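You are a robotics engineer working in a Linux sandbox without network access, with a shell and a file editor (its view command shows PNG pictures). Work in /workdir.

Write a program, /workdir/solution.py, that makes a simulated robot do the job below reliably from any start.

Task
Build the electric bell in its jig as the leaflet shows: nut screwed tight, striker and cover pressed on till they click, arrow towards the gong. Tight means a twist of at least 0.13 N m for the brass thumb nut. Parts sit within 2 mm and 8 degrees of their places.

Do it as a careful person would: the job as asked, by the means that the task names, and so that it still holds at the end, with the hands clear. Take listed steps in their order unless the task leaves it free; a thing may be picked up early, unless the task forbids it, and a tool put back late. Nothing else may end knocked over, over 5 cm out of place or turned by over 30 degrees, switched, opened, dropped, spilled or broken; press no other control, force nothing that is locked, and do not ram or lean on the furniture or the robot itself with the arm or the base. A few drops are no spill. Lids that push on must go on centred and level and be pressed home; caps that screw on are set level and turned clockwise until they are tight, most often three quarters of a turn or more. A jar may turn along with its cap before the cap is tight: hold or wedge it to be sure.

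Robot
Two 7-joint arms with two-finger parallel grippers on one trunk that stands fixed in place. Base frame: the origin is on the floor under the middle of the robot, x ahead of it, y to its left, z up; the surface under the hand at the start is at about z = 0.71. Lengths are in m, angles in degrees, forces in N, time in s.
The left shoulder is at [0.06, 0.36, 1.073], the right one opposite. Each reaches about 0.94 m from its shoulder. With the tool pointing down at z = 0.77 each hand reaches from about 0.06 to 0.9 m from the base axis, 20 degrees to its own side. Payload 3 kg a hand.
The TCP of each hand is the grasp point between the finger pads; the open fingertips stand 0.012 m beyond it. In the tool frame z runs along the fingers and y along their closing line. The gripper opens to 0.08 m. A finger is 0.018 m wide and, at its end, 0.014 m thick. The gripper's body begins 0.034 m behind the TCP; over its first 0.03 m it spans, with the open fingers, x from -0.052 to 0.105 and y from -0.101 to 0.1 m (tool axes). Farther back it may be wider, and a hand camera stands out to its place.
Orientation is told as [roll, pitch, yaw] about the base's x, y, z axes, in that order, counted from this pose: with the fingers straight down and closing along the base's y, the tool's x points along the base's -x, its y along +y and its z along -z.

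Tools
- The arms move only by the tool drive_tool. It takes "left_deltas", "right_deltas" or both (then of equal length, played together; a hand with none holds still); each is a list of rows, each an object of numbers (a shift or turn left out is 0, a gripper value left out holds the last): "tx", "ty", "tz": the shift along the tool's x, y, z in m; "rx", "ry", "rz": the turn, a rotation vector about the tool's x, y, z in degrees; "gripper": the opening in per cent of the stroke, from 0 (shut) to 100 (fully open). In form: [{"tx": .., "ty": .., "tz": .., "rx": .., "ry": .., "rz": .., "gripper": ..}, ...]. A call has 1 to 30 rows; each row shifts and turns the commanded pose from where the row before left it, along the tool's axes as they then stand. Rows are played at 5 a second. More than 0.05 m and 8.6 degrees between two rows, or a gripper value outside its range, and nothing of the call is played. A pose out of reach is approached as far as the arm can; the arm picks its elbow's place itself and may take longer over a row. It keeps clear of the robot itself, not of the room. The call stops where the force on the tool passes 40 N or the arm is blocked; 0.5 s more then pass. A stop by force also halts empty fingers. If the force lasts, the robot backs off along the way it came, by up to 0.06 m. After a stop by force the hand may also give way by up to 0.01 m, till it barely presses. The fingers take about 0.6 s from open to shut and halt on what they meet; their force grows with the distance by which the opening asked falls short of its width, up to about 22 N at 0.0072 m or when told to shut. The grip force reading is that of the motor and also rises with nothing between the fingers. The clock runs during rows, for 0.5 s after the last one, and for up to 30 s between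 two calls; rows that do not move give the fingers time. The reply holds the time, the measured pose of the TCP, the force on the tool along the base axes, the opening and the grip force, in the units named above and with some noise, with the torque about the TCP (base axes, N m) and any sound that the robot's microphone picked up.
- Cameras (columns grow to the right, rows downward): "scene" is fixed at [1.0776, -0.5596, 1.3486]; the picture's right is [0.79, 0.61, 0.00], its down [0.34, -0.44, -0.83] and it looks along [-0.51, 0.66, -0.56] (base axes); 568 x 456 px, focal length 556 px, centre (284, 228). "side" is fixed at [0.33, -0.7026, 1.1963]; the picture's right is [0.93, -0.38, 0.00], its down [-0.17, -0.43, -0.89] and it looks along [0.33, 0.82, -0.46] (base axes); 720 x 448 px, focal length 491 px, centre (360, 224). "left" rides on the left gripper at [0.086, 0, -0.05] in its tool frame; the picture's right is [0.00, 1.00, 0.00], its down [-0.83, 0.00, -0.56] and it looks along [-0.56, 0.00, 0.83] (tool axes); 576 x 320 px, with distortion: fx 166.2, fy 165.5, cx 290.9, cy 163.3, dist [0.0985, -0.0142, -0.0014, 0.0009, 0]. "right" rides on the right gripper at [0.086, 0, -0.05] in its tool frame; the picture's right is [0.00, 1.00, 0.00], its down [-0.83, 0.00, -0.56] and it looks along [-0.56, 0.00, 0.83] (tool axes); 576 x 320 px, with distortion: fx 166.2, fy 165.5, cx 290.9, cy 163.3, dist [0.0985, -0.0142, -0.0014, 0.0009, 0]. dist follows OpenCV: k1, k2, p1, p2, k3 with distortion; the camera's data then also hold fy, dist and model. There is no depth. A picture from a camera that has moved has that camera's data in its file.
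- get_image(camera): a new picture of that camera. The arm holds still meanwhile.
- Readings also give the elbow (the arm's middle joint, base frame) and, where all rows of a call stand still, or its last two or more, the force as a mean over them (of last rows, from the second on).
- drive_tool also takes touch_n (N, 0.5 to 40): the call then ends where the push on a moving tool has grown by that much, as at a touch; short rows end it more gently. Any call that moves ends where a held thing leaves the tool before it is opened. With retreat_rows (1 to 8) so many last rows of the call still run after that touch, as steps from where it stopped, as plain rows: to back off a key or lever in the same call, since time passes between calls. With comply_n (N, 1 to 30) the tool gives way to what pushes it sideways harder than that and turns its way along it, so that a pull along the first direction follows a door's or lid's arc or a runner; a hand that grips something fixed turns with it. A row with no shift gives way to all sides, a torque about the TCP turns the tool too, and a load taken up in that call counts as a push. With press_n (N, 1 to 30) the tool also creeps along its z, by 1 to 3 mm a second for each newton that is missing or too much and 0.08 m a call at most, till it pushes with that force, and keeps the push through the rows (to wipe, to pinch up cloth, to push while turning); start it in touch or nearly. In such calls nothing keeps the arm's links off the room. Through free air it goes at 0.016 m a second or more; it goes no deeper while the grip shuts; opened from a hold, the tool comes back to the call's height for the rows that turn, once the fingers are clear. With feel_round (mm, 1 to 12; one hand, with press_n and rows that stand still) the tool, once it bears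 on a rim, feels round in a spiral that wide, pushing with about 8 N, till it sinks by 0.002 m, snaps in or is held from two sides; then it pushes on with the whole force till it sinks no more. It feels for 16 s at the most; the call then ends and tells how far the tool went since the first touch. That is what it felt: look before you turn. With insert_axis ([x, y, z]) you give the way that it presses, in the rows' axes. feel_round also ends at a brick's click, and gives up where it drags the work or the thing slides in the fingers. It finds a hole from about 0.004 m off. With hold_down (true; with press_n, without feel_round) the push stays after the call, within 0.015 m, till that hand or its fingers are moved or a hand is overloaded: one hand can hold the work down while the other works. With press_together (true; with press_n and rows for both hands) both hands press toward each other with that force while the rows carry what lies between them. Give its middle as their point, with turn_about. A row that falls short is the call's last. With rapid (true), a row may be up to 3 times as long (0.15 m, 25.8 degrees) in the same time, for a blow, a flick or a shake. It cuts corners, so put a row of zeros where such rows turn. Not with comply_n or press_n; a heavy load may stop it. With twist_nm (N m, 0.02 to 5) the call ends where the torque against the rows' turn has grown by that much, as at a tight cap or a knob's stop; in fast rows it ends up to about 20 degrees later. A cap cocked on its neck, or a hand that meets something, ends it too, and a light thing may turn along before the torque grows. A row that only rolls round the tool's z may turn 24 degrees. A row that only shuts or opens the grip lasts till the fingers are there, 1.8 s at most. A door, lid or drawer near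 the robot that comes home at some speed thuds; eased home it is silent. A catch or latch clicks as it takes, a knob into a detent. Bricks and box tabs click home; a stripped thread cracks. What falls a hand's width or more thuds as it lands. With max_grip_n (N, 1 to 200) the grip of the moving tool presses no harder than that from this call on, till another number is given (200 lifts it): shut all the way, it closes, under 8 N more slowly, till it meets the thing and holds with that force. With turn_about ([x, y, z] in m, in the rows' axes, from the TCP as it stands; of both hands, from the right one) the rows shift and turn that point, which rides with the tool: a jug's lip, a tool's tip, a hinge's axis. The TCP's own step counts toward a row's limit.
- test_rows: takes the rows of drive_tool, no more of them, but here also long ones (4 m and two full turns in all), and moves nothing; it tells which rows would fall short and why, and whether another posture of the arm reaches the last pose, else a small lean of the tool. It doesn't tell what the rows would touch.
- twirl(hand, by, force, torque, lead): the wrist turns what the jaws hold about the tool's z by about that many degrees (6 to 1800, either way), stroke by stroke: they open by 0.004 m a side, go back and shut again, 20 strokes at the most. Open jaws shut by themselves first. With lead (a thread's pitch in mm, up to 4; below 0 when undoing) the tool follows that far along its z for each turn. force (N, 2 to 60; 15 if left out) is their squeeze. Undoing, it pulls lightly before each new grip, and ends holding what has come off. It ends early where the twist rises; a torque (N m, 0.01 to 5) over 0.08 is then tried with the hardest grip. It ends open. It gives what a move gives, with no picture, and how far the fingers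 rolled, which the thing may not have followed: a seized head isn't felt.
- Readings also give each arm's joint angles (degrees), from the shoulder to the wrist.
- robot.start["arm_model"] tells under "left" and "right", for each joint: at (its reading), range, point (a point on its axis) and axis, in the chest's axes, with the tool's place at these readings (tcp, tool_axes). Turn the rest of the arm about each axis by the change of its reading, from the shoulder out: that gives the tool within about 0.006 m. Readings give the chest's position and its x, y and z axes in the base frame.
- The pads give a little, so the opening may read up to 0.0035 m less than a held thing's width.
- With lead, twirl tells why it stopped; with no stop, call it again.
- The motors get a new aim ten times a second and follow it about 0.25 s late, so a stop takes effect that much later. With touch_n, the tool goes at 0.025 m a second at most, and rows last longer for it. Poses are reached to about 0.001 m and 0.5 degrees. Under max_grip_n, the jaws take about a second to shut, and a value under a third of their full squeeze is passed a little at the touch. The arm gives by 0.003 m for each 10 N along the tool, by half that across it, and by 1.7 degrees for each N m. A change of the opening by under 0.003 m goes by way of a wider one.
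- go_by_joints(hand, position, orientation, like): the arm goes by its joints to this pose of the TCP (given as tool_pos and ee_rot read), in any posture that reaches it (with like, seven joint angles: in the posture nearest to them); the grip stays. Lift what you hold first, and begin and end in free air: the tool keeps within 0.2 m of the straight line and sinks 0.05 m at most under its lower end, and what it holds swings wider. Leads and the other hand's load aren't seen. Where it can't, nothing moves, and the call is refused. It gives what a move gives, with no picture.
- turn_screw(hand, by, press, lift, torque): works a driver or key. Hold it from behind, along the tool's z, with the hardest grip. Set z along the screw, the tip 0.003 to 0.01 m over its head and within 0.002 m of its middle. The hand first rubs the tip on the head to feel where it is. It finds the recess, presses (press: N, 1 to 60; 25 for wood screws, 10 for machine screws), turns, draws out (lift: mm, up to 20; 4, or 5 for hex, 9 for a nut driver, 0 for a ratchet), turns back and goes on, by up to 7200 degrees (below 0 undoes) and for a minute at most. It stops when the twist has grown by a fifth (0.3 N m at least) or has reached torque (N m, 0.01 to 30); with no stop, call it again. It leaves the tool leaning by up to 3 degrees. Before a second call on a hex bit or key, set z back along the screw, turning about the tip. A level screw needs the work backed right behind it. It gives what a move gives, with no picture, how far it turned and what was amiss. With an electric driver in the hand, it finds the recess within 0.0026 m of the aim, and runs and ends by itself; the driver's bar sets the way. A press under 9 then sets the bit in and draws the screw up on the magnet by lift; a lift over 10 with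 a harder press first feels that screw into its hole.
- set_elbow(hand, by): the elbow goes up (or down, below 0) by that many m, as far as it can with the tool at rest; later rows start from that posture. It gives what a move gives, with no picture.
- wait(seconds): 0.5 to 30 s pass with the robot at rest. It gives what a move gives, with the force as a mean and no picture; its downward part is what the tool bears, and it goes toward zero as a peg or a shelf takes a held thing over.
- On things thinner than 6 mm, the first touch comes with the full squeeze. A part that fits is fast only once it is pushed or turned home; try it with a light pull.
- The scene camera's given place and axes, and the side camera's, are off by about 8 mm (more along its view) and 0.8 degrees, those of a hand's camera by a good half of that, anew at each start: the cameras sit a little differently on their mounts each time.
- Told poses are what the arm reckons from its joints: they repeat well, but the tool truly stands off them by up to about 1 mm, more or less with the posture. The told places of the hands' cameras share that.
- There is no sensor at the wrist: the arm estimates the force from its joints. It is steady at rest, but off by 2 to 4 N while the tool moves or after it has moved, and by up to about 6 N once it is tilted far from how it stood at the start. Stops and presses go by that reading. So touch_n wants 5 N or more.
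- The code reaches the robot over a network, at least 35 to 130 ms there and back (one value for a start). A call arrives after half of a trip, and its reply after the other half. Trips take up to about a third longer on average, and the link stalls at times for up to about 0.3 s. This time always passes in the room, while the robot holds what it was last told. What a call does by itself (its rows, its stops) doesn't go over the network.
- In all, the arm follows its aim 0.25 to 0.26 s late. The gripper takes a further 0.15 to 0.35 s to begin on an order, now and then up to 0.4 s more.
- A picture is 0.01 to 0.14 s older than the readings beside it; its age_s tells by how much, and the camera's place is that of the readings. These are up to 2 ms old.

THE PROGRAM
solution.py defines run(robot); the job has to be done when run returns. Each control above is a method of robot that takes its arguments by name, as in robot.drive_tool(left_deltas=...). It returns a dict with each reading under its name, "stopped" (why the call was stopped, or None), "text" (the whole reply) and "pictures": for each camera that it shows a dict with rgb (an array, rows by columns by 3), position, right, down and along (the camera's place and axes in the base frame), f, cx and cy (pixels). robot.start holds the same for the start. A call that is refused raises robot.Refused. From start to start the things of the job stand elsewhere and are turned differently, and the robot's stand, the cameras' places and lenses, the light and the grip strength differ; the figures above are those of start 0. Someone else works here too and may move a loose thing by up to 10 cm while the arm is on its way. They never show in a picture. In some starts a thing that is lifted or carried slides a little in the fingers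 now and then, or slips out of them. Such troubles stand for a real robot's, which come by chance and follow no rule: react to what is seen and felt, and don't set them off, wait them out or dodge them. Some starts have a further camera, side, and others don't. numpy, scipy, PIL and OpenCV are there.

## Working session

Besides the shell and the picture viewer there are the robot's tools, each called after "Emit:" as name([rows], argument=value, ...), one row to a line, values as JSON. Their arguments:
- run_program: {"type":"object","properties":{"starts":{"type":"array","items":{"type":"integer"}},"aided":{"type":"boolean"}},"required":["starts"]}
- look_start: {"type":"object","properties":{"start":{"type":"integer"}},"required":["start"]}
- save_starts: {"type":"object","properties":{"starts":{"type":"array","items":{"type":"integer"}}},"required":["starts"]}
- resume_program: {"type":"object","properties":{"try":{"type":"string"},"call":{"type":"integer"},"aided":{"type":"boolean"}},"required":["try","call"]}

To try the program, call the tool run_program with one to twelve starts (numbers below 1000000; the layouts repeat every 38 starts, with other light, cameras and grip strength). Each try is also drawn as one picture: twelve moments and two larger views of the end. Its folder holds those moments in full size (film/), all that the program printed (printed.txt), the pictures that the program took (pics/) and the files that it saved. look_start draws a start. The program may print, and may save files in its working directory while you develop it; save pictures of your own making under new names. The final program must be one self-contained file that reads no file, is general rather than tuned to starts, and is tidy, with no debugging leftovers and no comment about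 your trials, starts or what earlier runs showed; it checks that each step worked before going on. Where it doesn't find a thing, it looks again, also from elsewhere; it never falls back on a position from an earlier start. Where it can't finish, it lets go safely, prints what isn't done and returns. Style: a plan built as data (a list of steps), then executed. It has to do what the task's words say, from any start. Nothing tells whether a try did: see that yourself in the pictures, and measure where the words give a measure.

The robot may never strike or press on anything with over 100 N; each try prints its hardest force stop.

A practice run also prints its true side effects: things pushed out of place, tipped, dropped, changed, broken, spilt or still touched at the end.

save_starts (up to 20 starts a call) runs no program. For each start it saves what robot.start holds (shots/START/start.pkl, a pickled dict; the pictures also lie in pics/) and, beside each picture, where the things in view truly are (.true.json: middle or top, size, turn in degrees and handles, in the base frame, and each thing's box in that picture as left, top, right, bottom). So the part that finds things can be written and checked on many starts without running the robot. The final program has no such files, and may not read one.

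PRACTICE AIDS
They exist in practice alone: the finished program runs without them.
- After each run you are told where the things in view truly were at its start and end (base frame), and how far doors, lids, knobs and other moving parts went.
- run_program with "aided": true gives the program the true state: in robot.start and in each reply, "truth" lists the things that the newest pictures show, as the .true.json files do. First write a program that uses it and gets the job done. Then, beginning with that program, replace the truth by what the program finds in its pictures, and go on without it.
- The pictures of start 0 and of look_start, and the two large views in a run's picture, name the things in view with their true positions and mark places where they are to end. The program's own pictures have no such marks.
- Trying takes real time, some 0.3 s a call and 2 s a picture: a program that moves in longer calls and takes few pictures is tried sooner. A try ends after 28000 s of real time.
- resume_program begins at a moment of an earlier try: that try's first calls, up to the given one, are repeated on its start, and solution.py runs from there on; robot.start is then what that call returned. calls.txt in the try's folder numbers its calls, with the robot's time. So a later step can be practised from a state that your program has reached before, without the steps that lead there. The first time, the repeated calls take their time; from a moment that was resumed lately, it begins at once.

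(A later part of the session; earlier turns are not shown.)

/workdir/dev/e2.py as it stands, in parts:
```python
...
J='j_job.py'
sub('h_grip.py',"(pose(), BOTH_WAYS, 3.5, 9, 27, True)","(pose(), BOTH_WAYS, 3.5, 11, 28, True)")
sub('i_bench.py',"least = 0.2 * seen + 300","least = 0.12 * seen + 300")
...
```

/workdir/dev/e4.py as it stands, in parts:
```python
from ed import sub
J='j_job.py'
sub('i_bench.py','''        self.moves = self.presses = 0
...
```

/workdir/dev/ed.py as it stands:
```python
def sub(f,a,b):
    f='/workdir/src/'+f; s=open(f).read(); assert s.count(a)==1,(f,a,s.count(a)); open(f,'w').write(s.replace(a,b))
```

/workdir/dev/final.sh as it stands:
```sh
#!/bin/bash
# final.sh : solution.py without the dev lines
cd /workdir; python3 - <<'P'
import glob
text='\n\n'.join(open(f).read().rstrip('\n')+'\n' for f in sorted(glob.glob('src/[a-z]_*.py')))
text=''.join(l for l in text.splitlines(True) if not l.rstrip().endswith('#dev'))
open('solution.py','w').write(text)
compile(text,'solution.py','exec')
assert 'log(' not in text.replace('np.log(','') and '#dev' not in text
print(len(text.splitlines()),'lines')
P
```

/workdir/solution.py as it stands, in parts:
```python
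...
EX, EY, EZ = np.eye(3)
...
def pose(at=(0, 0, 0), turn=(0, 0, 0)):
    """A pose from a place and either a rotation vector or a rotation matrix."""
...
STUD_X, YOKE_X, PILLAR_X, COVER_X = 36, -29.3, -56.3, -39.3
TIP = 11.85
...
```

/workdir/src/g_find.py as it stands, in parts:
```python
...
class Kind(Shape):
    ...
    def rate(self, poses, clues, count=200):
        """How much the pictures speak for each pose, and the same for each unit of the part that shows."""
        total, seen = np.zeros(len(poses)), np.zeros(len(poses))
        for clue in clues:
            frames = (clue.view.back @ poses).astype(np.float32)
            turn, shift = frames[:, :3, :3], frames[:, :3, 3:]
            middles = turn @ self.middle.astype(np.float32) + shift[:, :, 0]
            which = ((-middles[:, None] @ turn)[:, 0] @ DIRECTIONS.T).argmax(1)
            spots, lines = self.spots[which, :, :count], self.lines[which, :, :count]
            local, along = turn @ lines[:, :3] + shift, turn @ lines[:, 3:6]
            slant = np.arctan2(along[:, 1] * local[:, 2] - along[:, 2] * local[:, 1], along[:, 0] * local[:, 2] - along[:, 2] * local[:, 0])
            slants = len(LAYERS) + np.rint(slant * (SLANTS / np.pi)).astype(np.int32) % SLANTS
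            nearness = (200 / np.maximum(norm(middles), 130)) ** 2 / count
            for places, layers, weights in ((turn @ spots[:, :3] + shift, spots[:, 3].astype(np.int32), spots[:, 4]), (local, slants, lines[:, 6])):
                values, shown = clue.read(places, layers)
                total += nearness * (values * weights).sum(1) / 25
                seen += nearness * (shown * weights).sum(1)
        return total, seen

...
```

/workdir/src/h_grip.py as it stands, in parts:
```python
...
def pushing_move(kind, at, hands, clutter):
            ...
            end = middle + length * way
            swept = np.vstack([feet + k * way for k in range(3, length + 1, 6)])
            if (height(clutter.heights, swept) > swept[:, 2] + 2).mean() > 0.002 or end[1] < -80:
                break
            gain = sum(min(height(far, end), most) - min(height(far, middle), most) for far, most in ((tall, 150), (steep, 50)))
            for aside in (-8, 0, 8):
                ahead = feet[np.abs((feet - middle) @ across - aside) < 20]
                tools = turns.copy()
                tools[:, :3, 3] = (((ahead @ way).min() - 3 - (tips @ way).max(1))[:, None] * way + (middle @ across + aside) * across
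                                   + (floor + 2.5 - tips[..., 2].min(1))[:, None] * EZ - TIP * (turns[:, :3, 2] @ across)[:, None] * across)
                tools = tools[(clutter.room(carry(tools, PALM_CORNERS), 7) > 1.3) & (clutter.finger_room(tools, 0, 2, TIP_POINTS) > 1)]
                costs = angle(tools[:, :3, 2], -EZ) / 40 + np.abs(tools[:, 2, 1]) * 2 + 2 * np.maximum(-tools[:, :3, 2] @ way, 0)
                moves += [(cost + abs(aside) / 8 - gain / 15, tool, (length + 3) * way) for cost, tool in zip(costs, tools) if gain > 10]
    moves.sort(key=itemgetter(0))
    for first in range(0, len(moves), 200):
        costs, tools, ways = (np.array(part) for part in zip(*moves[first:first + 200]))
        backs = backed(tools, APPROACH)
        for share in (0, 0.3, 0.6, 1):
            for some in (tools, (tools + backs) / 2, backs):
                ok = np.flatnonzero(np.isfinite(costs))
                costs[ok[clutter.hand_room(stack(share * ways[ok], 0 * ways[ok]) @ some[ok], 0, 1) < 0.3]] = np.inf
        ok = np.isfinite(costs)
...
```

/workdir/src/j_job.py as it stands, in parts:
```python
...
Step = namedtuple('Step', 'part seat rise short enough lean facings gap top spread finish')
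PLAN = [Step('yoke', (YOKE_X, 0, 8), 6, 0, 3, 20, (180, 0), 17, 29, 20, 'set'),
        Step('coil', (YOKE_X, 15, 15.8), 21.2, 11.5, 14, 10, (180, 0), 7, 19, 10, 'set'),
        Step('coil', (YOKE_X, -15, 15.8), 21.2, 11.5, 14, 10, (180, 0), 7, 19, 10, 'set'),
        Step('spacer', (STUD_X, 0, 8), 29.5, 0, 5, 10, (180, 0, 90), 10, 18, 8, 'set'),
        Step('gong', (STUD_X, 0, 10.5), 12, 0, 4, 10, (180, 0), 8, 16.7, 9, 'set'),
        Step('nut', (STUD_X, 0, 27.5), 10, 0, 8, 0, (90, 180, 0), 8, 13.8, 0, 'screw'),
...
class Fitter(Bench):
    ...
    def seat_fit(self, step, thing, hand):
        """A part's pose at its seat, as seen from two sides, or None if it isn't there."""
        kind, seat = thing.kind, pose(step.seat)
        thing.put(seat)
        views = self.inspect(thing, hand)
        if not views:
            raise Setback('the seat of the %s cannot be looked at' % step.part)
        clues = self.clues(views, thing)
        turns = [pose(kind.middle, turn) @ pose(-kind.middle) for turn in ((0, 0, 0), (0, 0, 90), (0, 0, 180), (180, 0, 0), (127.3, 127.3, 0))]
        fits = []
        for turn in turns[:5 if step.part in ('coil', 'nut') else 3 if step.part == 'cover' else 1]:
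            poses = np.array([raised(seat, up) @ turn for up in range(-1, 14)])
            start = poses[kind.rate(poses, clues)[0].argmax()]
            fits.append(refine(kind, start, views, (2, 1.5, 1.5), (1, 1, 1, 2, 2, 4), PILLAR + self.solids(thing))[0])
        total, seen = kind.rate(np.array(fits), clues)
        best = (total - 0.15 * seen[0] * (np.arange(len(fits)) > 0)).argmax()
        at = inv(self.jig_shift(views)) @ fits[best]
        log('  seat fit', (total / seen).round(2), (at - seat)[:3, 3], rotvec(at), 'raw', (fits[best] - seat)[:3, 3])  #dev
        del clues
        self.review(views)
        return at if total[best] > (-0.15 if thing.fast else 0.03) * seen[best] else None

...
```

View /tmp/a.png

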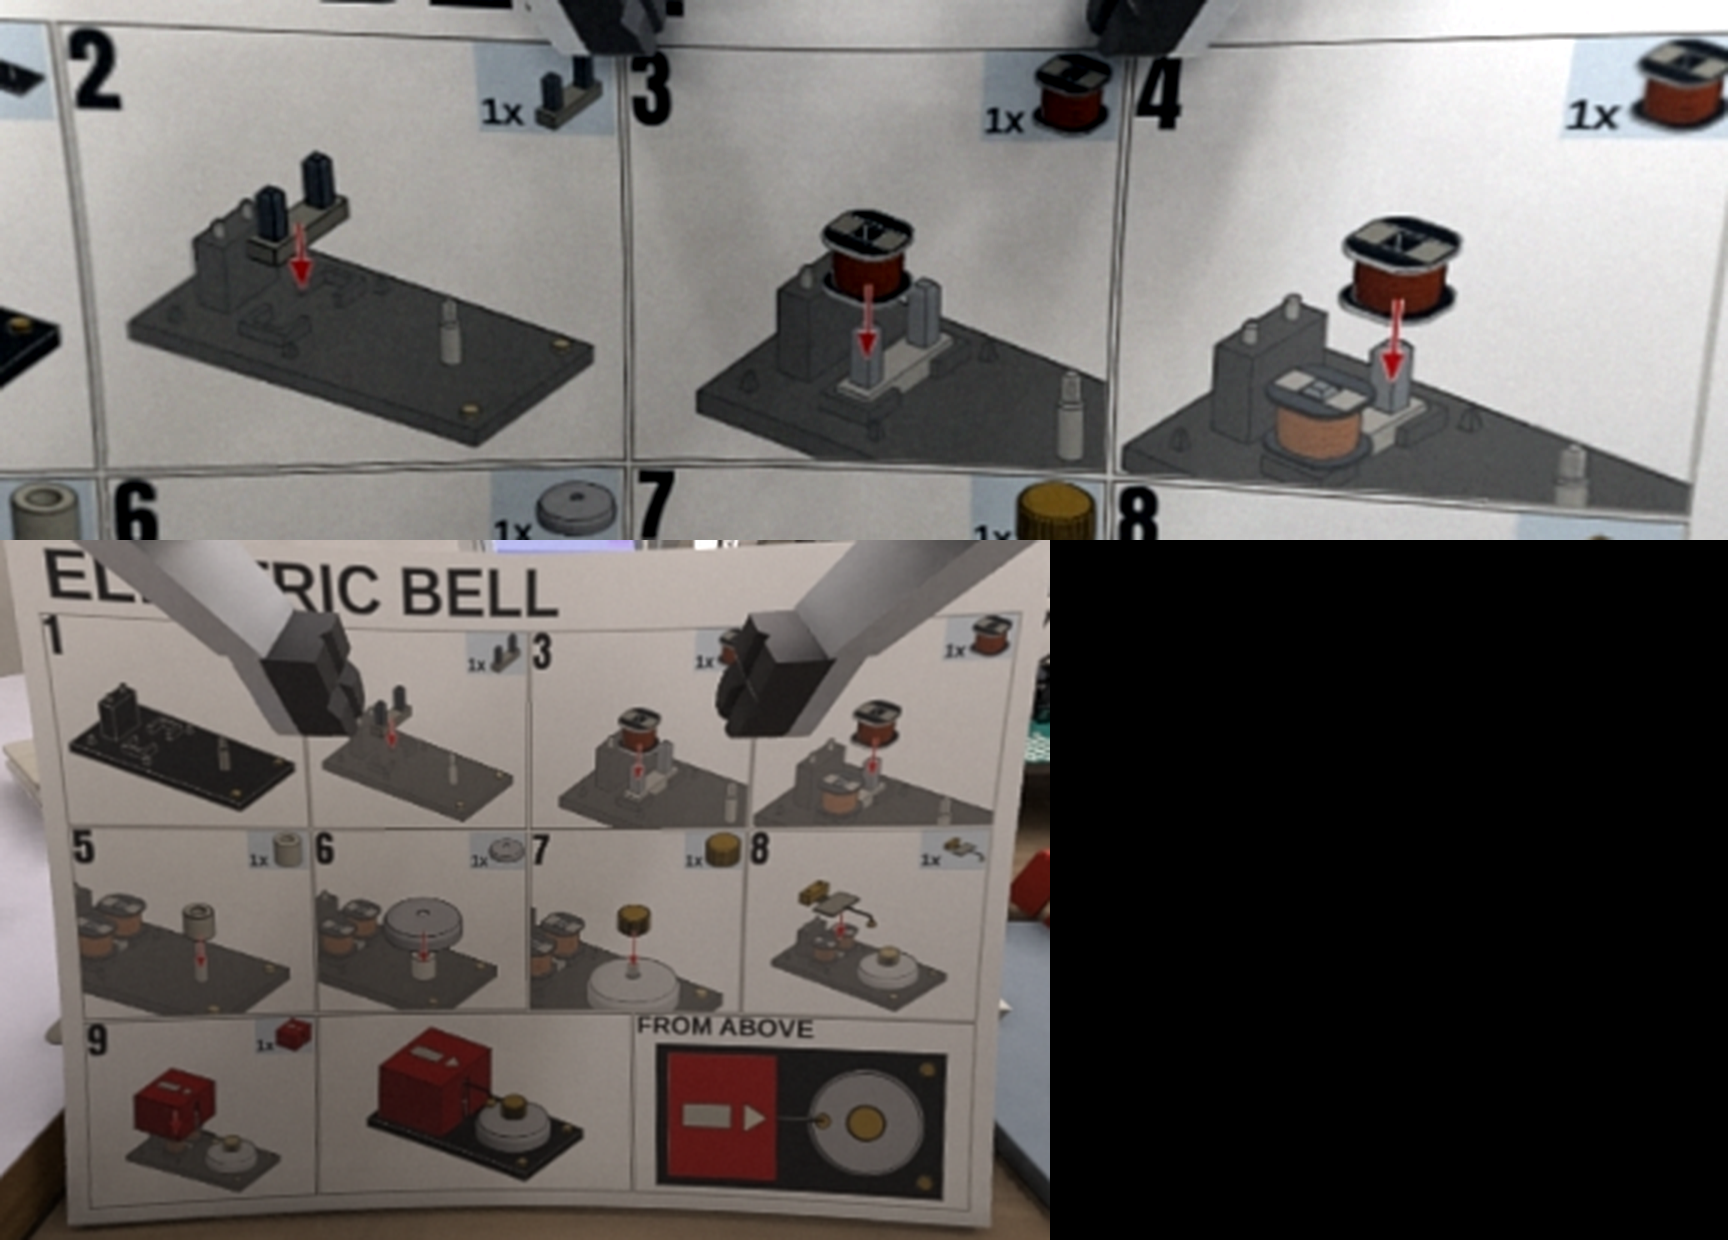

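```bash
cd /workdir/dev && python3 - <<'P'
from ed import sub
sub('j_job.py','''        Step('coil', (YOKE_X, 15, 15.8), 21.2, 11.5, 14, 10, (180, 0), 7, 19, 10, 'set'),
        Step('coil', (YOKE_X, -15, 15.8), 21.2, 11.5, 14, 10, (180, 0), 7, 19, 10, 'set'),
''','''        Step('coil', (YOKE_X, -15, 15.8), 21.2, 11.5, 14, 10, (180, 0), 7, 19, 10, 'set'),
        Step('coil', (YOKE_X, 15, 15.8), 21.2, 11.5, 14, 10, (180, 0), 7, 19, 10, 'set'),
''')
sub('g_find.py','''            slant = np.arctan2(along[:, 1] * local[:, 2] - along[:, 2] * local[:, 1], along[:, 0] * local[:, 2] - along[:, 2] * local[:, 0])
''','''            slant = np.arctan2(*(along[:, k] * local[:, 2] - along[:, 2] * local[:, k] for k in (1, 0)))
''')
sub('g_find.py','''            for places, layers, weights in ((turn @ spots[:, :3] + shift, spots[:, 3].astype(np.int32), spots[:, 4]), (local, slants, lines[:, 6])):
''','''            for places, layers, weights in ((turn @ spots[:, :3] + shift, spots[:, 3].astype(np.int32), spots[:, 4]),
                                            (local, slants, lines[:, 6])):
''')
sub('j_job.py','''        turns = [pose(kind.middle, turn) @ pose(-kind.middle) for turn in ((0, 0, 0), (0, 0, 90), (0, 0, 180), (180, 0, 0), (127.3, 127.3, 0))]
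''','''        turns = [pose(kind.middle, turn) @ pose(-kind.middle)
                 for turn in ((0, 0, 0), (0, 0, 90), (0, 0, 180), (180, 0, 0), (127.3, 127.3, 0))]
''')
sub('h_grip.py','''                moves += [(cost + abs(aside) / 8 - gain / 15, tool, (length + 3) * way) for cost, tool in zip(costs, tools) if gain > 10]
''','''                costs += abs(aside) / 8 - gain / 15
                moves += [(cost, tool, (length + 3) * way) for cost, tool in zip(costs, tools) if gain > 10]
''')
sub('h_grip.py','''                tools[:, :3, 3] = (((ahead @ way).min() - 3 - (tips @ way).max(1))[:, None] * way + (middle @ across + aside) * across
                                   + (floor + 2.5 - tips[..., 2].min(1))[:, None] * EZ - TIP * (turns[:, :3, 2] @ across)[:, None] * across)
''','''                tools[:, :3, 3] = (((ahead @ way).min() - 3 - (tips @ way).max(1))[:, None] * way
                                   + (middle @ across + aside - TIP * (turns[:, :3, 2] @ across))[:, None] * across
                                   + (floor + 2.5 - tips[..., 2].min(1))[:, None] * EZ)
''')
P
cd /workdir && dev/final.sh && awk 'length>138{print FILENAME": "FNR": "length}' solution.py; python3 -c "
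import solution; print([s.seat for s in solution.PLAN][:3])"; rm -rf __pycache__; cp solution.py dev/final_2.py
```

```text
2077 lines
[(-29.3, 0, 8), (-29.3, -15, 15.8), (-29.3, 15, 15.8)]
```

Emit:
run_program(starts=[193,199,200,201,204,210,215,216,218])

```text
start 193: the program ran to its end; ended at 3339 s after 1273 calls; force stops 0; side effects: none; picture: runs/022_start193/film.png
truly, at the start (base frame, m): iron yoke middle [0.493, 0.171, 0.739], turned 104.0 degrees; bell coil middle [0.466, -0.023, 0.719], turned 120.0 degrees; bell coil middle [0.631, 0.177, 0.734], turned 11.0 degrees; white gong spacer middle [0.472, 0.054, 0.718], turned -86.0 degrees; chrome gong middle [0.716, 0.139, 0.718], turned -136.0 degrees; brass thumb nut middle [0.638, -0.23, 0.717], turned -151.0 degrees; bell striker middle [0.663, 0.275, 0.731], turned -53.0 degrees; red bell cover middle [0.708, -0.102, 0.743], turned 133.0 degrees; bell leaflet middle [0.591, 0.554, 0.843], turned -90.0 degrees; black bell base middle [0.585, 0.073, 0.747], turned -90.0 degrees; bell board middle [0.585, 0.073, 0.724], turned -90.0 degrees; tape strip middle [0.858, -0.103, 0.8], turned -85.0 degrees; started masking tape roll middle [0.778, -0.065, 0.714], turned -89.0 degrees; tape strip length middle [0.87, -0.102, 0.8], turned to -0.1 degrees (shut 0.0, open 110.0); wound coil middle [0.948, -0.126, 0.937], turned -90.0 degrees; tape strip length middle [0.884, -0.027, 0.8], turned to 0.1 degrees (shut 0.0, open 110.0)
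truly, at the end (base frame, m): iron yoke middle [0.585, 0.102, 0.747], turned 90.0 degrees; bell coil middle [0.571, 0.102, 0.75], turned -90.0 degrees; bell coil middle [0.6, 0.102, 0.75], turned -90.0 degrees; white gong spacer middle [0.585, 0.037, 0.742], turned 21.0 degrees; chrome gong middle [0.585, 0.037, 0.744], turned 161.0 degrees; brass thumb nut middle [0.586, 0.037, 0.759], turned -131.0 degrees; bell striker middle [0.586, 0.095, 0.764], turned -90.0 degrees; red bell cover middle [0.586, 0.112, 0.757], turned -90.0 degrees; taped coil middle [0.23, 0.86, 0.757], turned -43.0 degrees; taped coil middle [0.185, 0.855, 0.757], turned 57.0 degrees; taped coil middle [0.14, 0.86, 0.757], turned 18.0 degrees; taped coil middle [0.09, 0.85, 0.757], turned -80.0 degrees
truly, parts that move: tape strip length turns from 0 (shut) to 110 (open) degrees: -0.1 at the start, -0.1 to -0.1 on the way, -0.1 at the end; tape strip length turns from 0 (shut) to 110 (open) degrees: 0.1 at the start, 0.1 to 0.1 on the way, 0.1 at the end; tape strip length turns from 0 (shut) to 110 (open) degrees: -0.1 at the start, -0.1 to -0.1 on the way, -0.1 at the end; tape strip length turns from 0 (shut) to 110 (open) degrees: -0.1 at the start, -0.1 to -0.1 on the way, -0.1 at the end; tape strip length turns from 0 (shut) to 110 (open) degrees: -0.1 at the start, -0.1 to -0.1 on the way, -0.1 at the end; tape strip length turns from 0 (shut) to 110 (open) degrees: -0.1 at the start, -0.1 to -0.1 on the way, -0.1 at the end; tape strip length turns from 0 (shut) to 110 (open) degrees: 0 at the start, 0 to 0 on the way, 0 at the end; tape strip length turns from 0 (shut) to 110 (open) degrees: -0.1 at the start, -0.1 to -0.1 on the way, -0.1 at the end
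nut: the nut is not where it was
striker: stopped in row 6 (left hand): the held thing left the tool; the commanded pose is now the measured one
The bell is built.

start 199: the program ran to its end; ended at 939 s after 408 calls; force stops 0; side effects: none; picture: runs/022_start199/film.png
truly, at the start (base frame, m): iron yoke middle [0.671, -0.06, 0.739], turned 162.0 degrees; bell coil middle [0.722, 0.193, 0.722], turned 78.0 degrees; bell coil middle [0.677, -0.001, 0.734], turned -143.0 degrees; white gong spacer middle [0.571, 0.131, 0.734], turned 17.0 degrees; chrome gong middle [0.62, -0.273, 0.718], turned 13.0 degrees; brass thumb nut middle [0.714, 0.057, 0.717], turned 151.0 degrees; bell striker middle [0.555, 0.245, 0.731], turned -169.0 degrees; red bell cover middle [0.51, -0.234, 0.744], turned 106.0 degrees; bell leaflet middle [0.571, 0.503, 0.843], turned -88.0 degrees; tape strip middle [0.857, -0.175, 0.8], turned -85.0 degrees; tape strip middle [0.858, -0.153, 0.8], turned -85.0 degrees; wound coil middle [0.948, 0.224, 0.937], turned -90.0 degrees; tape strip length middle [0.87, -0.174, 0.8], turned to -0.1 degrees (shut 0.0, open 110.0); started masking tape roll middle [0.776, -0.116, 0.714], turned -90.0 degrees; tape strip length middle [0.87, -0.152, 0.8], turned to -0.1 degrees (shut 0.0, open 110.0); tape strip length middle [0.882, -0.173, 0.8], turned to 0.1 degrees (shut 0.0, open 110.0)
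truly, at the end (base frame, m): iron yoke middle [0.586, 0.052, 0.747], turned -90.0 degrees; bell coil middle [0.6, 0.052, 0.75], turned -90.0 degrees; bell coil middle [0.571, 0.052, 0.75], turned -90.0 degrees; white gong spacer middle [0.586, -0.013, 0.742], turned 27.0 degrees; chrome gong middle [0.586, -0.013, 0.744], turned -5.0 degrees; brass thumb nut middle [0.585, -0.013, 0.759], turned -51.0 degrees; bell striker middle [0.585, 0.045, 0.764], turned -90.0 degrees; red bell cover middle [0.585, 0.062, 0.757], turned -90.0 degrees; taped coil middle [0.23, 0.81, 0.757], turned -43.0 degrees; taped coil middle [0.185, 0.805, 0.757], turned 57.0 degrees; taped coil middle [0.205, 0.845, 0.757], turned -36.0 degrees; taped coil middle [0.16, 0.85, 0.757], turned -73.0 degrees
truly, parts that move: tape strip length turns from 0 (shut) to 110 (open) degrees: -0.1 at the start, -0.1 to -0.1 on the way, -0.1 at the end; tape strip length turns from 0 (shut) to 110 (open) degrees: -0.1 at the start, -0.1 to -0.1 on the way, -0.1 at the end; tape strip length turns from 0 (shut) to 110 (open) degrees: 0.1 at the start, 0.1 to 0.1 on the way, 0.1 at the end; tape strip length turns from 0 (shut) to 110 (open) degrees: 0.1 at the start, 0.1 to 0.1 on the way, 0.1 at the end; tape strip length turns from 0 (shut) to 110 (open) degrees: 0 at the start, 0 to 0 on the way, 0 at the end; tape strip length turns from 0 (shut) to 110 (open) degrees: -0.1 at the start, -0.1 to 0 on the way, -0.1 at the end; tape strip length turns from 0 (shut) to 110 (open) degrees: 0 at the start, 0 to 0 on the way, 0 at the end; tape strip end turns from 0 (shut) to 110 (open) degrees: -0 at the start, -0 to 71.7 on the way, -0 at the end
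The bell is built.

start 200: the program ran to its end; ended at 2059 s after 852 calls; force stops 0; side effects: bell nut on the floor; picture: runs/022_start200/film.png
truly, at the start (base frame, m): iron yoke middle [0.475, 0.265, 0.739], turned 2.0 degrees; bell coil middle [0.465, 0.023, 0.734], turned 25.0 degrees; bell coil middle [0.614, 0.101, 0.734], turned -10.0 degrees; white gong spacer middle [0.566, -0.209, 0.719], turned 108.0 degrees; chrome gong middle [0.48, -0.183, 0.731], turned -154.0 degrees; brass thumb nut middle [0.416, -0.214, 0.717], turned 8.0 degrees; bell striker middle [0.657, 0.167, 0.716], turned -101.0 degrees; red bell cover middle [0.657, -0.064, 0.746], turned -116.0 degrees; bell leaflet middle [0.527, 0.556, 0.843], turned -92.0 degrees; tape strip middle [0.807, -0.125, 0.8], turned -85.0 degrees; tape strip length middle [0.82, -0.124, 0.8], turned to -0.1 degrees (shut 0.0, open 110.0); wound coil middle [0.898, -0.126, 0.937], turned -90.0 degrees; wound coil middle [0.898, -0.226, 0.937], turned -90.0 degrees; brown scrap box middle [0.803, 0.456, 0.78], turned -86.0 degrees; wound coil middle [0.898, 0.274, 0.937], turned -90.0 degrees; started masking tape roll middle [0.726, -0.066, 0.714], turned -90.0 degrees
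truly, at the end (base frame, m): iron yoke middle [0.535, 0.102, 0.747], turned 90.0 degrees; bell coil middle [0.55, 0.102, 0.75], turned -90.0 degrees; bell coil middle [0.52, 0.102, 0.75], turned -91.0 degrees; white gong spacer middle [0.535, 0.037, 0.742], turned 88.0 degrees; chrome gong middle [0.535, 0.037, 0.744], turned -179.0 degrees; brass thumb nut middle [0.62, -0.185, 0.01], turned -97.0 degrees; bell striker middle [0.657, 0.167, 0.716], turned -101.0 degrees; red bell cover middle [0.657, -0.064, 0.746], turned -116.0 degrees; bell leaflet middle [0.527, 0.556, 0.843], turned -92.0 degrees; taped coil middle [0.18, 0.86, 0.757], turned -43.0 degrees; taped coil middle [0.135, 0.855, 0.757], turned 57.0 degrees; taped coil middle [0.09, 0.86, 0.757], turned 18.0 degrees
truly, parts that move: tape strip length turns from 0 (shut) to 110 (open) degrees: -0.1 at the start, -0.1 to -0.1 on the way, -0.1 at the end; tape strip length turns from 0 (shut) to 110 (open) degrees: -0.1 at the start, -0.1 to -0.1 on the way, -0.1 at the end; tape strip length turns from 0 (shut) to 110 (open) degrees: 0 at the start, 0 to 0 on the way, 0 at the end; tape strip length turns from 0 (shut) to 110 (open) degrees: -0.1 at the start, -0.1 to -0.1 on the way, -0.1 at the end; tape strip length turns from 0 (shut) to 110 (open) degrees: -0.1 at the start, -0.1 to -0.1 on the way, -0.1 at the end; tape strip length turns from 0 (shut) to 110 (open) degrees: -0.1 at the start, -0.1 to -0.1 on the way, -0.1 at the end; tape strip length turns from 0 (shut) to 110 (open) degrees: 0.1 at the start, 0.1 to 0.1 on the way, 0.1 at the end; tape strip length turns from 0 (shut) to 110 (open) degrees: 0.1 at the start, 0.1 to 0.1 on the way, 0.1 at the end
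nut: stopped in row 1 (right hand): the held thing left the tool; the commanded pose is now the measured one
nut: the nut was not found
Not done: nut, striker, cover

start 201: the program ran to its end; ended at 889 s after 400 calls; force stops 0; side effects: none; picture: runs/022_start201/film.png
truly, at the start (base frame, m): iron yoke middle [0.758, 0.086, 0.732], turned -121.0 degrees; bell coil middle [0.54, 0.068, 0.734], turned 12.0 degrees; bell coil middle [0.754, -0.121, 0.719], turned -36.0 degrees; white gong spacer middle [0.776, -0.016, 0.719], turned 167.0 degrees; chrome gong middle [0.545, -0.203, 0.733], turned 90.0 degrees; brass thumb nut middle [0.748, -0.066, 0.717], turned -114.0 degrees; bell striker middle [0.642, 0.088, 0.736], turned -75.0 degrees; red bell cover middle [0.602, -0.408, 0.742], turned -11.0 degrees; bell leaflet middle [0.624, 0.362, 0.843], turned -89.0 degrees; black bell base middle [0.635, -0.127, 0.747], turned -90.0 degrees; bell board middle [0.635, -0.127, 0.724], turned -90.0 degrees; tape strip middle [0.907, -0.325, 0.8], turned -85.0 degrees; tape strip middle [0.908, -0.303, 0.8], turned -85.0 degrees; started masking tape roll middle [0.826, -0.266, 0.714], turned -90.0 degrees; tape strip length middle [0.92, -0.324, 0.8], turned to -0.1 degrees (shut 0.0, open 110.0); tape strip length middle [0.92, -0.302, 0.8], turned to -0.1 degrees (shut 0.0, open 110.0)
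truly, at the end (base frame, m): iron yoke middle [0.635, -0.097, 0.747], turned -89.0 degrees; bell coil middle [0.62, -0.097, 0.75], turned 91.0 degrees; bell coil middle [0.65, -0.097, 0.75], turned -89.0 degrees; white gong spacer middle [0.636, -0.162, 0.742], turned 79.0 degrees; chrome gong middle [0.635, -0.162, 0.744], turned 146.0 degrees; brass thumb nut middle [0.636, -0.162, 0.759], turned -160.0 degrees; bell striker middle [0.635, -0.104, 0.764], turned -90.0 degrees; red bell cover middle [0.636, -0.087, 0.757], turned -90.0 degrees; taped coil middle [0.235, 0.655, 0.757], turned 57.0 degrees; taped coil middle [0.28, 0.66, 0.757], turned -43.0 degrees; taped coil middle [0.19, 0.66, 0.757], turned 18.0 degrees; taped coil middle [0.255, 0.695, 0.757], turned -36.0 degrees; taped coil middle [0.21, 0.7, 0.757], turned -73.0 degrees; taped coil middle [0.14, 0.65, 0.757], turned -80.0 degrees; taped coil middle [0.155, 0.695, 0.757], turned -56.0 degrees; taped coil middle [0.18, 0.74, 0.757], turned 41.0 degrees
truly, parts that move: tape strip length turns from 0 (shut) to 110 (open) degrees: -0.1 at the start, -0.1 to -0.1 on the way, -0.1 at the end; tape strip length turns from 0 (shut) to 110 (open) degrees: -0.1 at the start, -0.1 to -0.1 on the way, -0.1 at the end; tape strip length turns from 0 (shut) to 110 (open) degrees: -0.1 at the start, -0.1 to -0.1 on the way, -0.1 at the end; tape strip length turns from 0 (shut) to 110 (open) degrees: -0.1 at the start, -0.1 to -0.1 on the way, -0.1 at the end; tape strip length turns from 0 (shut) to 110 (open) degrees: -0.1 at the start, -0.1 to -0.1 on the way, -0.1 at the end; tape strip length turns from 0 (shut) to 110 (open) degrees: 0.1 at the start, 0.1 to 0.1 on the way, 0.1 at the end; tape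 strip length turns from 0 (shut) to 110 (open) degrees: -0.1 at the start, -0.1 to -0.1 on the way, -0.1 at the end; tape strip length turns from 0 (shut) to 110 (open) degrees: -0.1 at the start, -0.1 to -0.1 on the way, -0.1 at the end
The bell is built.

start 204: the program ran to its end; ended at 1353 s after 556 calls; force stops 0; side effects: none; picture: runs/022_start204/film.png
truly, at the start (base frame, m): iron yoke middle [0.684, -0.163, 0.739], turned -47.0 degrees; bell coil middle [0.711, -0.036, 0.723], turned 177.0 degrees; bell coil middle [0.513, -0.118, 0.734], turned 128.0 degrees; white gong spacer middle [0.706, -0.286, 0.719], turned -163.0 degrees; chrome gong middle [0.725, -0.097, 0.718], turned 6.0 degrees; brass thumb nut middle [0.466, 0.058, 0.717], turned -82.0 degrees; bell striker middle [0.707, 0.188, 0.724], turned 30.0 degrees; red bell cover middle [0.601, -0.159, 0.748], turned -70.0 degrees; wound coil middle [0.948, 0.174, 0.937], turned -90.0 degrees; wound coil middle [0.948, 0.074, 0.937], turned -90.0 degrees; turret clamp lever middle [0.972, 0.27, 0.914], turned to -0.0 degrees (shut 0.0, open 55.0); brown scrap box middle [0.853, 0.356, 0.78], turned -86.0 degrees; black bell base middle [0.585, -0.027, 0.747], turned -90.0 degrees; wound coil middle [0.948, -0.026, 0.937], turned -90.0 degrees; tape strip middle [0.857, -0.225, 0.8], turned -85.0 degrees; bell leaflet middle [0.576, 0.468, 0.843], turned -90.0 degrees
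truly, at the end (base frame, m): iron yoke middle [0.585, 0.002, 0.747], turned 90.0 degrees; bell coil middle [0.6, 0.002, 0.75], turned 90.0 degrees; bell coil middle [0.57, 0.002, 0.75], turned -90.0 degrees; white gong spacer middle [0.585, -0.063, 0.742], turned -74.0 degrees; chrome gong middle [0.585, -0.063, 0.744], turned 110.0 degrees; brass thumb nut middle [0.585, -0.063, 0.759], turned -91.0 degrees; bell striker middle [0.585, -0.005, 0.764], turned -90.0 degrees; red bell cover middle [0.585, 0.012, 0.757], turned -90.0 degrees; taped coil middle [0.23, 0.76, 0.757], turned -43.0 degrees; taped coil middle [0.185, 0.755, 0.757], turned 57.0 degrees; taped coil middle [0.14, 0.76, 0.757], turned 18.0 degrees; taped coil middle [0.205, 0.795, 0.757], turned -36.0 degrees; taped coil middle [0.16, 0.8, 0.757], turned -73.0 degrees; taped coil middle [0.09, 0.75, 0.757], turned -80.0 degrees; taped coil middle [0.105, 0.795, 0.757], turned -56.0 degrees; taped coil middle [0.13, 0.84, 0.757], turned 41.0 degrees
truly, parts that move: turret clamp lever turns from 0 (shut) to 55 (open) degrees: -0 at the start, -0 to -0 on the way, -0 at the end; tape strip length turns from 0 (shut) to 110 (open) degrees: -0.1 at the start, -0.1 to -0.1 on the way, -0.1 at the end; tape strip length turns from 0 (shut) to 110 (open) degrees: -0.1 at the start, -0.1 to -0.1 on the way, -0.1 at the end; tape strip length turns from 0 (shut) to 110 (open) degrees: 0.1 at the start, 0.1 to 0.1 on the way, 0.1 at the end; tape strip length turns from 0 (shut) to 110 (open) degrees: 0 at the start, 0 to 0 on the way, 0 at the end; tape strip length turns from 0 (shut) to 110 (open) degrees: -0.1 at the start, -0.1 to -0.1 on the way, -0.1 at the end; tape strip length turns from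 0 (shut) to 110 (open) degrees: -0.1 at the start, -0.1 to -0.1 on the way, -0.1 at the end; tape strip length turns from 0 (shut) to 110 (open) degrees: -0.1 at the start, -0.1 to -0.1 on the way, -0.1 at the end
cover: the cover has left the fingers
cover: the cover is not in its seat
cover: stopped in row 6 (right hand): the held thing left the tool; the commanded pose is now the measured one
The bell is built.

start 210: the program ran to its end; ended at 1070 s after 465 calls; force stops 0; side effects: none; picture: runs/022_start210/film.png
truly, at the start (base frame, m): iron yoke middle [0.363, -0.014, 0.715], turned -7.0 degrees; bell coil middle [0.474, 0.117, 0.734], turned 144.0 degrees; bell coil middle [0.62, 0.014, 0.719], turned -31.0 degrees; white gong spacer middle [0.454, -0.288, 0.719], turned 28.0 degrees; chrome gong middle [0.618, -0.104, 0.718], turned -137.0 degrees; brass thumb nut middle [0.524, -0.226, 0.732], turned -146.0 degrees; bell striker middle [0.595, 0.108, 0.72], turned -90.0 degrees; red bell cover middle [0.628, -0.259, 0.733], turned 103.0 degrees; tape strip middle [0.757, -0.225, 0.8], turned -85.0 degrees; wound coil middle [0.848, -0.326, 0.937], turned -90.0 degrees; tape strip middle [0.758, -0.203, 0.8], turned -85.0 degrees; tape strip length middle [0.77, -0.224, 0.8], turned to -0.1 degrees (shut 0.0, open 110.0); wound coil middle [0.848, -0.226, 0.937], turned -90.0 degrees; tape strip length middle [0.77, -0.202, 0.8], turned to -0.1 degrees (shut 0.0, open 110.0); tape strip length middle [0.782, -0.223, 0.8], turned to 0.1 degrees (shut 0.0, open 110.0); tape strip length middle [0.782, -0.201, 0.8], turned to 0.1 degrees (shut 0.0, open 110.0)
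truly, at the end (base frame, m): iron yoke middle [0.484, 0.002, 0.747], turned -90.0 degrees; bell coil middle [0.469, 0.002, 0.75], turned 90.0 degrees; bell coil middle [0.499, 0.002, 0.75], turned 90.0 degrees; white gong spacer middle [0.485, -0.063, 0.742], turned 23.0 degrees; chrome gong middle [0.485, -0.063, 0.744], turned -44.0 degrees; brass thumb nut middle [0.485, -0.063, 0.759], turned 144.0 degrees; bell striker middle [0.485, -0.005, 0.764], turned -90.0 degrees; red bell cover middle [0.485, 0.012, 0.757], turned -90.0 degrees; taped coil middle [0.13, 0.76, 0.757], turned -43.0 degrees; taped coil middle [0.085, 0.755, 0.757], turned 57.0 degrees; taped coil middle [0.105, 0.795, 0.757], turned -36.0 degrees; bell leaflet middle [0.483, 0.458, 0.843], turned -88.0 degrees; taped coil middle [0.04, 0.76, 0.757], turned 18.0 degrees; taped coil middle [0.06, 0.8, 0.757], turned -73.0 degrees; taped coil middle [-0.01, 0.75, 0.757], turned -80.0 degrees
truly, parts that move: tape strip length turns from 0 (shut) to 110 (open) degrees: -0.1 at the start, -0.1 to -0.1 on the way, -0.1 at the end; tape strip length turns from 0 (shut) to 110 (open) degrees: -0.1 at the start, -0.1 to -0.1 on the way, -0.1 at the end; tape strip length turns from 0 (shut) to 110 (open) degrees: 0.1 at the start, 0.1 to 0.1 on the way, 0.1 at the end; tape strip length turns from 0 (shut) to 110 (open) degrees: 0.1 at the start, 0.1 to 0.1 on the way, 0.1 at the end; tape strip length turns from 0 (shut) to 110 (open) degrees: -0.1 at the start, -0.1 to -0.1 on the way, -0.1 at the end; tape strip length turns from 0 (shut) to 110 (open) degrees: -0.1 at the start, -0.1 to -0.1 on the way, -0.1 at the end; tape strip length turns from 0 (shut) to 110 (open) degrees: -0.1 at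 the start, -0.1 to -0.1 on the way, -0.1 at the end; tape strip length turns from 0 (shut) to 110 (open) degrees: -0.1 at the start, -0.1 to -0.1 on the way, -0.1 at the end
coil: the coil is not where it was
nut: stopped in row 9 (left hand): the held thing left the tool; the commanded pose is now the measured one
nut: the nut is not in its seat
The bell is built.

start 215: the program ran to its end; ended at 891 s after 377 calls; force stops 0; side effects: none; picture: runs/022_start215/film.png
truly, at the start (base frame, m): iron yoke middle [0.502, 0.063, 0.739], turned -90.0 degrees; bell coil middle [0.721, 0.085, 0.723], turned -95.0 degrees; bell coil middle [0.494, 0.116, 0.734], turned 38.0 degrees; white gong spacer middle [0.614, -0.253, 0.734], turned 76.0 degrees; chrome gong middle [0.674, -0.375, 0.718], turned -60.0 degrees; brass thumb nut middle [0.569, -0.212, 0.732], turned 42.0 degrees; bell striker middle [0.625, 0.16, 0.731], turned -12.0 degrees; red bell cover middle [0.534, -0.37, 0.733], turned 83.0 degrees; black bell base middle [0.585, -0.077, 0.747], turned -90.0 degrees; bell leaflet middle [0.575, 0.418, 0.843], turned -90.0 degrees; bell board middle [0.585, -0.077, 0.724], turned -90.0 degrees; started masking tape roll middle [0.776, -0.216, 0.714], turned -90.0 degrees; tape strip middle [0.857, -0.275, 0.8], turned -85.0 degrees; tape strip length middle [0.87, -0.274, 0.8], turned to -0.1 degrees (shut 0.0, open 110.0); tape strip length middle [0.87, -0.252, 0.8], turned to -0.1 degrees (shut 0.0, open 110.0); tape strip length middle [0.882, -0.273, 0.8], turned to 0.1 degrees (shut 0.0, open 110.0)
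truly, at the end (base frame, m): iron yoke middle [0.586, -0.048, 0.747], turned -90.0 degrees; bell coil middle [0.601, -0.048, 0.75], turned 90.0 degrees; bell coil middle [0.571, -0.048, 0.75], turned -91.0 degrees; white gong spacer middle [0.586, -0.113, 0.742], turned -8.0 degrees; chrome gong middle [0.586, -0.113, 0.744], turned 117.0 degrees; brass thumb nut middle [0.586, -0.113, 0.759], turned -25.0 degrees; bell striker middle [0.586, -0.055, 0.764], turned -90.0 degrees; red bell cover middle [0.586, -0.038, 0.757], turned -89.0 degrees; taped coil middle [0.23, 0.71, 0.757], turned -43.0 degrees; taped coil middle [0.185, 0.705, 0.757], turned 57.0 degrees; taped coil middle [0.205, 0.745, 0.757], turned -36.0 degrees; taped coil middle [0.14, 0.71, 0.757], turned 18.0 degrees; taped coil middle [0.09, 0.7, 0.757], turned -80.0 degrees; taped coil middle [0.105, 0.745, 0.757], turned -56.0 degrees; taped coil middle [0.13, 0.79, 0.757], turned 41.0 degrees
truly, parts that move: tape strip length turns from 0 (shut) to 110 (open) degrees: -0.1 at the start, -0.1 to -0.1 on the way, -0.1 at the end; tape strip length turns from 0 (shut) to 110 (open) degrees: -0.1 at the start, -0.1 to -0.1 on the way, -0.1 at the end; tape strip length turns from 0 (shut) to 110 (open) degrees: 0.1 at the start, 0.1 to 0.1 on the way, 0.1 at the end; tape strip length turns from 0 (shut) to 110 (open) degrees: -0 at the start, -0 to -0 on the way, -0 at the end; tape strip length turns from 0 (shut) to 110 (open) degrees: -0.1 at the start, -0.1 to -0.1 on the way, -0.1 at the end; tape strip length turns from 0 (shut) to 110 (open) degrees: 0 at the start, 0 to 0 on the way, 0 at the end; tape strip length turns from 0 (shut) to 110 (open) degrees: 0.1 at the start, 0.1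 to 0.1 on the way, 0.1 at the end; tape strip end turns from 0 (shut) to 110 (open) degrees: -0 at the start, -0 to -0 on the way, -0 at the end
The bell is built.

start 216: the program ran to its end; ended at 827 s after 358 calls; force stops 0; side effects: none; picture: runs/022_start216/film.png
truly, at the start (base frame, m): iron yoke middle [0.732, -0.002, 0.739], turned -141.0 degrees; bell coil middle [0.52, 0.079, 0.722], turned -112.0 degrees; bell coil middle [0.757, 0.128, 0.719], turned -137.0 degrees; white gong spacer middle [0.706, -0.273, 0.734], turned 61.0 degrees; chrome gong middle [0.62, -0.307, 0.718], turned 86.0 degrees; brass thumb nut middle [0.555, -0.331, 0.717], turned 99.0 degrees; bell striker middle [0.662, 0.121, 0.731], turned 154.0 degrees; red bell cover middle [0.73, -0.161, 0.748], turned 74.0 degrees; bell leaflet middle [0.633, 0.456, 0.843], turned -91.0 degrees; black bell base middle [0.635, -0.027, 0.747], turned -90.0 degrees; tape strip middle [0.908, 0.106, 0.8], turned -86.0 degrees; bell board middle [0.635, -0.027, 0.724], turned -90.0 degrees; tape strip length middle [0.921, 0.121, 0.8], turned to -0.1 degrees (shut 0.0, open 110.0); tape strip middle [0.909, 0.091, 0.8], turned -86.0 degrees; tape strip length middle [0.933, 0.15, 0.8], turned to 0.1 degrees (shut 0.0, open 110.0); brown scrap box middle [0.903, 0.356, 0.78], turned -86.0 degrees
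truly, at the end (base frame, m): iron yoke middle [0.635, 0.003, 0.747], turned 90.0 degrees; bell coil middle [0.65, 0.003, 0.75], turned 90.0 degrees; bell coil middle [0.62, 0.003, 0.75], turned -90.0 degrees; white gong spacer middle [0.636, -0.063, 0.742], turned 43.0 degrees; chrome gong middle [0.635, -0.062, 0.744], turned -113.0 degrees; brass thumb nut middle [0.635, -0.063, 0.759], turned 29.0 degrees; bell striker middle [0.635, -0.005, 0.764], turned -91.0 degrees; red bell cover middle [0.635, 0.012, 0.757], turned -90.0 degrees; taped coil middle [0.235, 0.755, 0.757], turned 57.0 degrees; taped coil middle [0.28, 0.76, 0.757], turned -43.0 degrees; taped coil middle [0.19, 0.76, 0.757], turned 18.0 degrees; taped coil middle [0.14, 0.75, 0.757], turned -80.0 degrees; taped coil middle [0.255, 0.795, 0.757], turned -36.0 degrees; taped coil middle [0.21, 0.8, 0.757], turned -73.0 degrees; taped coil middle [0.155, 0.795, 0.757], turned -56.0 degrees; taped coil middle [0.18, 0.84, 0.757], turned 41.0 degrees
truly, parts that move: tape strip length turns from 0 (shut) to 110 (open) degrees: -0.1 at the start, -0.1 to -0.1 on the way, -0.1 at the end; tape strip length turns from 0 (shut) to 110 (open) degrees: 0.1 at the start, 0.1 to 0.1 on the way, 0.1 at the end; tape strip length turns from 0 (shut) to 110 (open) degrees: -0.1 at the start, -0.1 to -0.1 on the way, -0.1 at the end; tape strip length turns from 0 (shut) to 110 (open) degrees: -0.1 at the start, -0.1 to -0.1 on the way, -0.1 at the end; tape strip length turns from 0 (shut) to 110 (open) degrees: -0.1 at the start, -0.1 to -0.1 on the way, -0.1 at the end; tape strip length turns from 0 (shut) to 110 (open) degrees: -0.1 at the start, -0.1 to -0.1 on the way, -0.1 at the end; tape strip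 length turns from 0 (shut) to 110 (open) degrees: 0.1 at the start, 0.1 to 0.1 on the way, 0.1 at the end; tape strip length turns from 0 (shut) to 110 (open) degrees: -0.1 at the start, -0.1 to -0.1 on the way, -0.1 at the end
The bell is built.

start 218: the program ran to its end; ended at 853 s after 379 calls; force stops 0; side effects: none; picture: runs/022_start218/film.png
truly, at the start (base frame, m): iron yoke middle [0.36, 0.171, 0.739], turned -146.0 degrees; bell coil middle [0.308, -0.051, 0.723], turned -76.0 degrees; bell coil middle [0.463, 0.212, 0.734], turned -71.0 degrees; white gong spacer middle [0.365, -0.081, 0.734], turned 86.0 degrees; chrome gong middle [0.449, -0.307, 0.718], turned -109.0 degrees; brass thumb nut middle [0.564, 0.029, 0.717], turned 169.0 degrees; bell striker middle [0.556, 0.189, 0.724], turned 11.0 degrees; red bell cover middle [0.557, -0.285, 0.741], turned 44.0 degrees; wound coil middle [0.798, -0.226, 0.937], turned -90.0 degrees; wound coil middle [0.798, -0.326, 0.937], turned -90.0 degrees; wound coil middle [0.798, -0.126, 0.937], turned -90.0 degrees; tape strip middle [0.707, -0.225, 0.8], turned -85.0 degrees; tape strip middle [0.708, -0.203, 0.8], turned -85.0 degrees; tape strip length middle [0.72, -0.224, 0.8], turned to -0.1 degrees (shut 0.0, open 110.0); tape strip length middle [0.72, -0.202, 0.8], turned to -0.1 degrees (shut 0.0, open 110.0); tape strip length middle [0.732, -0.223, 0.8], turned to 0.1 degrees (shut 0.0, open 110.0)
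truly, at the end (base frame, m): iron yoke middle [0.435, 0.002, 0.747], turned -90.0 degrees; bell coil middle [0.45, 0.002, 0.75], turned -90.0 degrees; bell coil middle [0.421, 0.002, 0.75], turned -89.0 degrees; white gong spacer middle [0.435, -0.063, 0.742], turned 179.0 degrees; chrome gong middle [0.435, -0.063, 0.744], turned 95.0 degrees; brass thumb nut middle [0.435, -0.063, 0.759], turned 129.0 degrees; bell striker middle [0.436, -0.005, 0.764], turned -89.0 degrees; red bell cover middle [0.435, 0.012, 0.757], turned -90.0 degrees; bell leaflet middle [0.423, 0.461, 0.843], turned -91.0 degrees; taped coil middle [0.08, 0.76, 0.757], turned -43.0 degrees; taped coil middle [0.055, 0.795, 0.757], turned -36.0 degrees
truly, parts that move: tape strip length turns from 0 (shut) to 110 (open) degrees: -0.1 at the start, -0.1 to -0.1 on the way, -0.1 at the end; tape strip length turns from 0 (shut) to 110 (open) degrees: -0.1 at the start, -0.1 to -0.1 on the way, -0.1 at the end; tape strip length turns from 0 (shut) to 110 (open) degrees: 0.1 at the start, 0.1 to 0.1 on the way, 0.1 at the end; tape strip end turns from 0 (shut) to 110 (open) degrees: -0 at the start, -0 to -0 on the way, -0 at the end; tape strip end turns from 0 (shut) to 110 (open) degrees: -0 at the start, -0 to -0 on the way, -0 at the end; tape strip length turns from 0 (shut) to 110 (open) degrees: 0 at the start, -0.1 to 0 on the way, -0.1 at the end; tape strip end turns from 0 (shut) to 110 (open) degrees: -0 at the start, -0 to -0 on the way, -0 at the end; turret handle turns from 0 (shut) to 180 (open) degrees: 0 at the start, 0 to 0 on the way, 0 at the end
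The bell is built.
```

```bash
cd /workdir; ls runs/022_start200 runs/022_start200/pics | head -20; ls runs/022_start193/pics | wc -l;  ls runs/022_start199/pics | wc -l; cat runs/022_start200/pics/*json | head -c 600; sed -n 1,5p runs/022_start200/calls.txt
```

```text
runs/022_start200:
calls.txt
film
film.png
pics
printed.txt
solution.py

runs/022_start200/pics:
000_left.json
000_left.png
000_right.json
000_right.png
000_scene.json
000_scene.png
000_side.json
000_side.png
005_right.json
005_right.png
009_right.json
464
148
{"position": [0.4917, 0.3914, 1.0818], "right": [0.001, 1.0, 0.0006], "down": [0.8271, -0.0012, 0.5622], "along": [0.5622, -0.0, -0.8271], "f": 166.2, "cx": 290.9, "cy": 163.3, "fy": 165.5, "dist": [0.0985, -0.0142, -0.0014, 0.0009, 0], "model": "radial", "age_s": 0.042}{"position": [0.4916, -0.1674, 1.0742], "right": [0.0014, 1.0, 0.0], "down": [0.8264, -0.0012, 0.5631], "along": [0.5631, -0.0007, -0.8264], "f": 166.2, "cx": 290.9, "cy": 163.3, "fy": 165.5, "dist": [0.0985, -0.0142, -0.0014, 0.0009, 0], "model": "radial", "age_s": 0.025}{"position": [1.2333, -0.5297, 1.8292], "right": [0.71821 2.5 s go_by_joints
2 5.8 s drive_tool
3 6.9 s wait
4 7.0 s get_image
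5 11.0 s drive_tool
```

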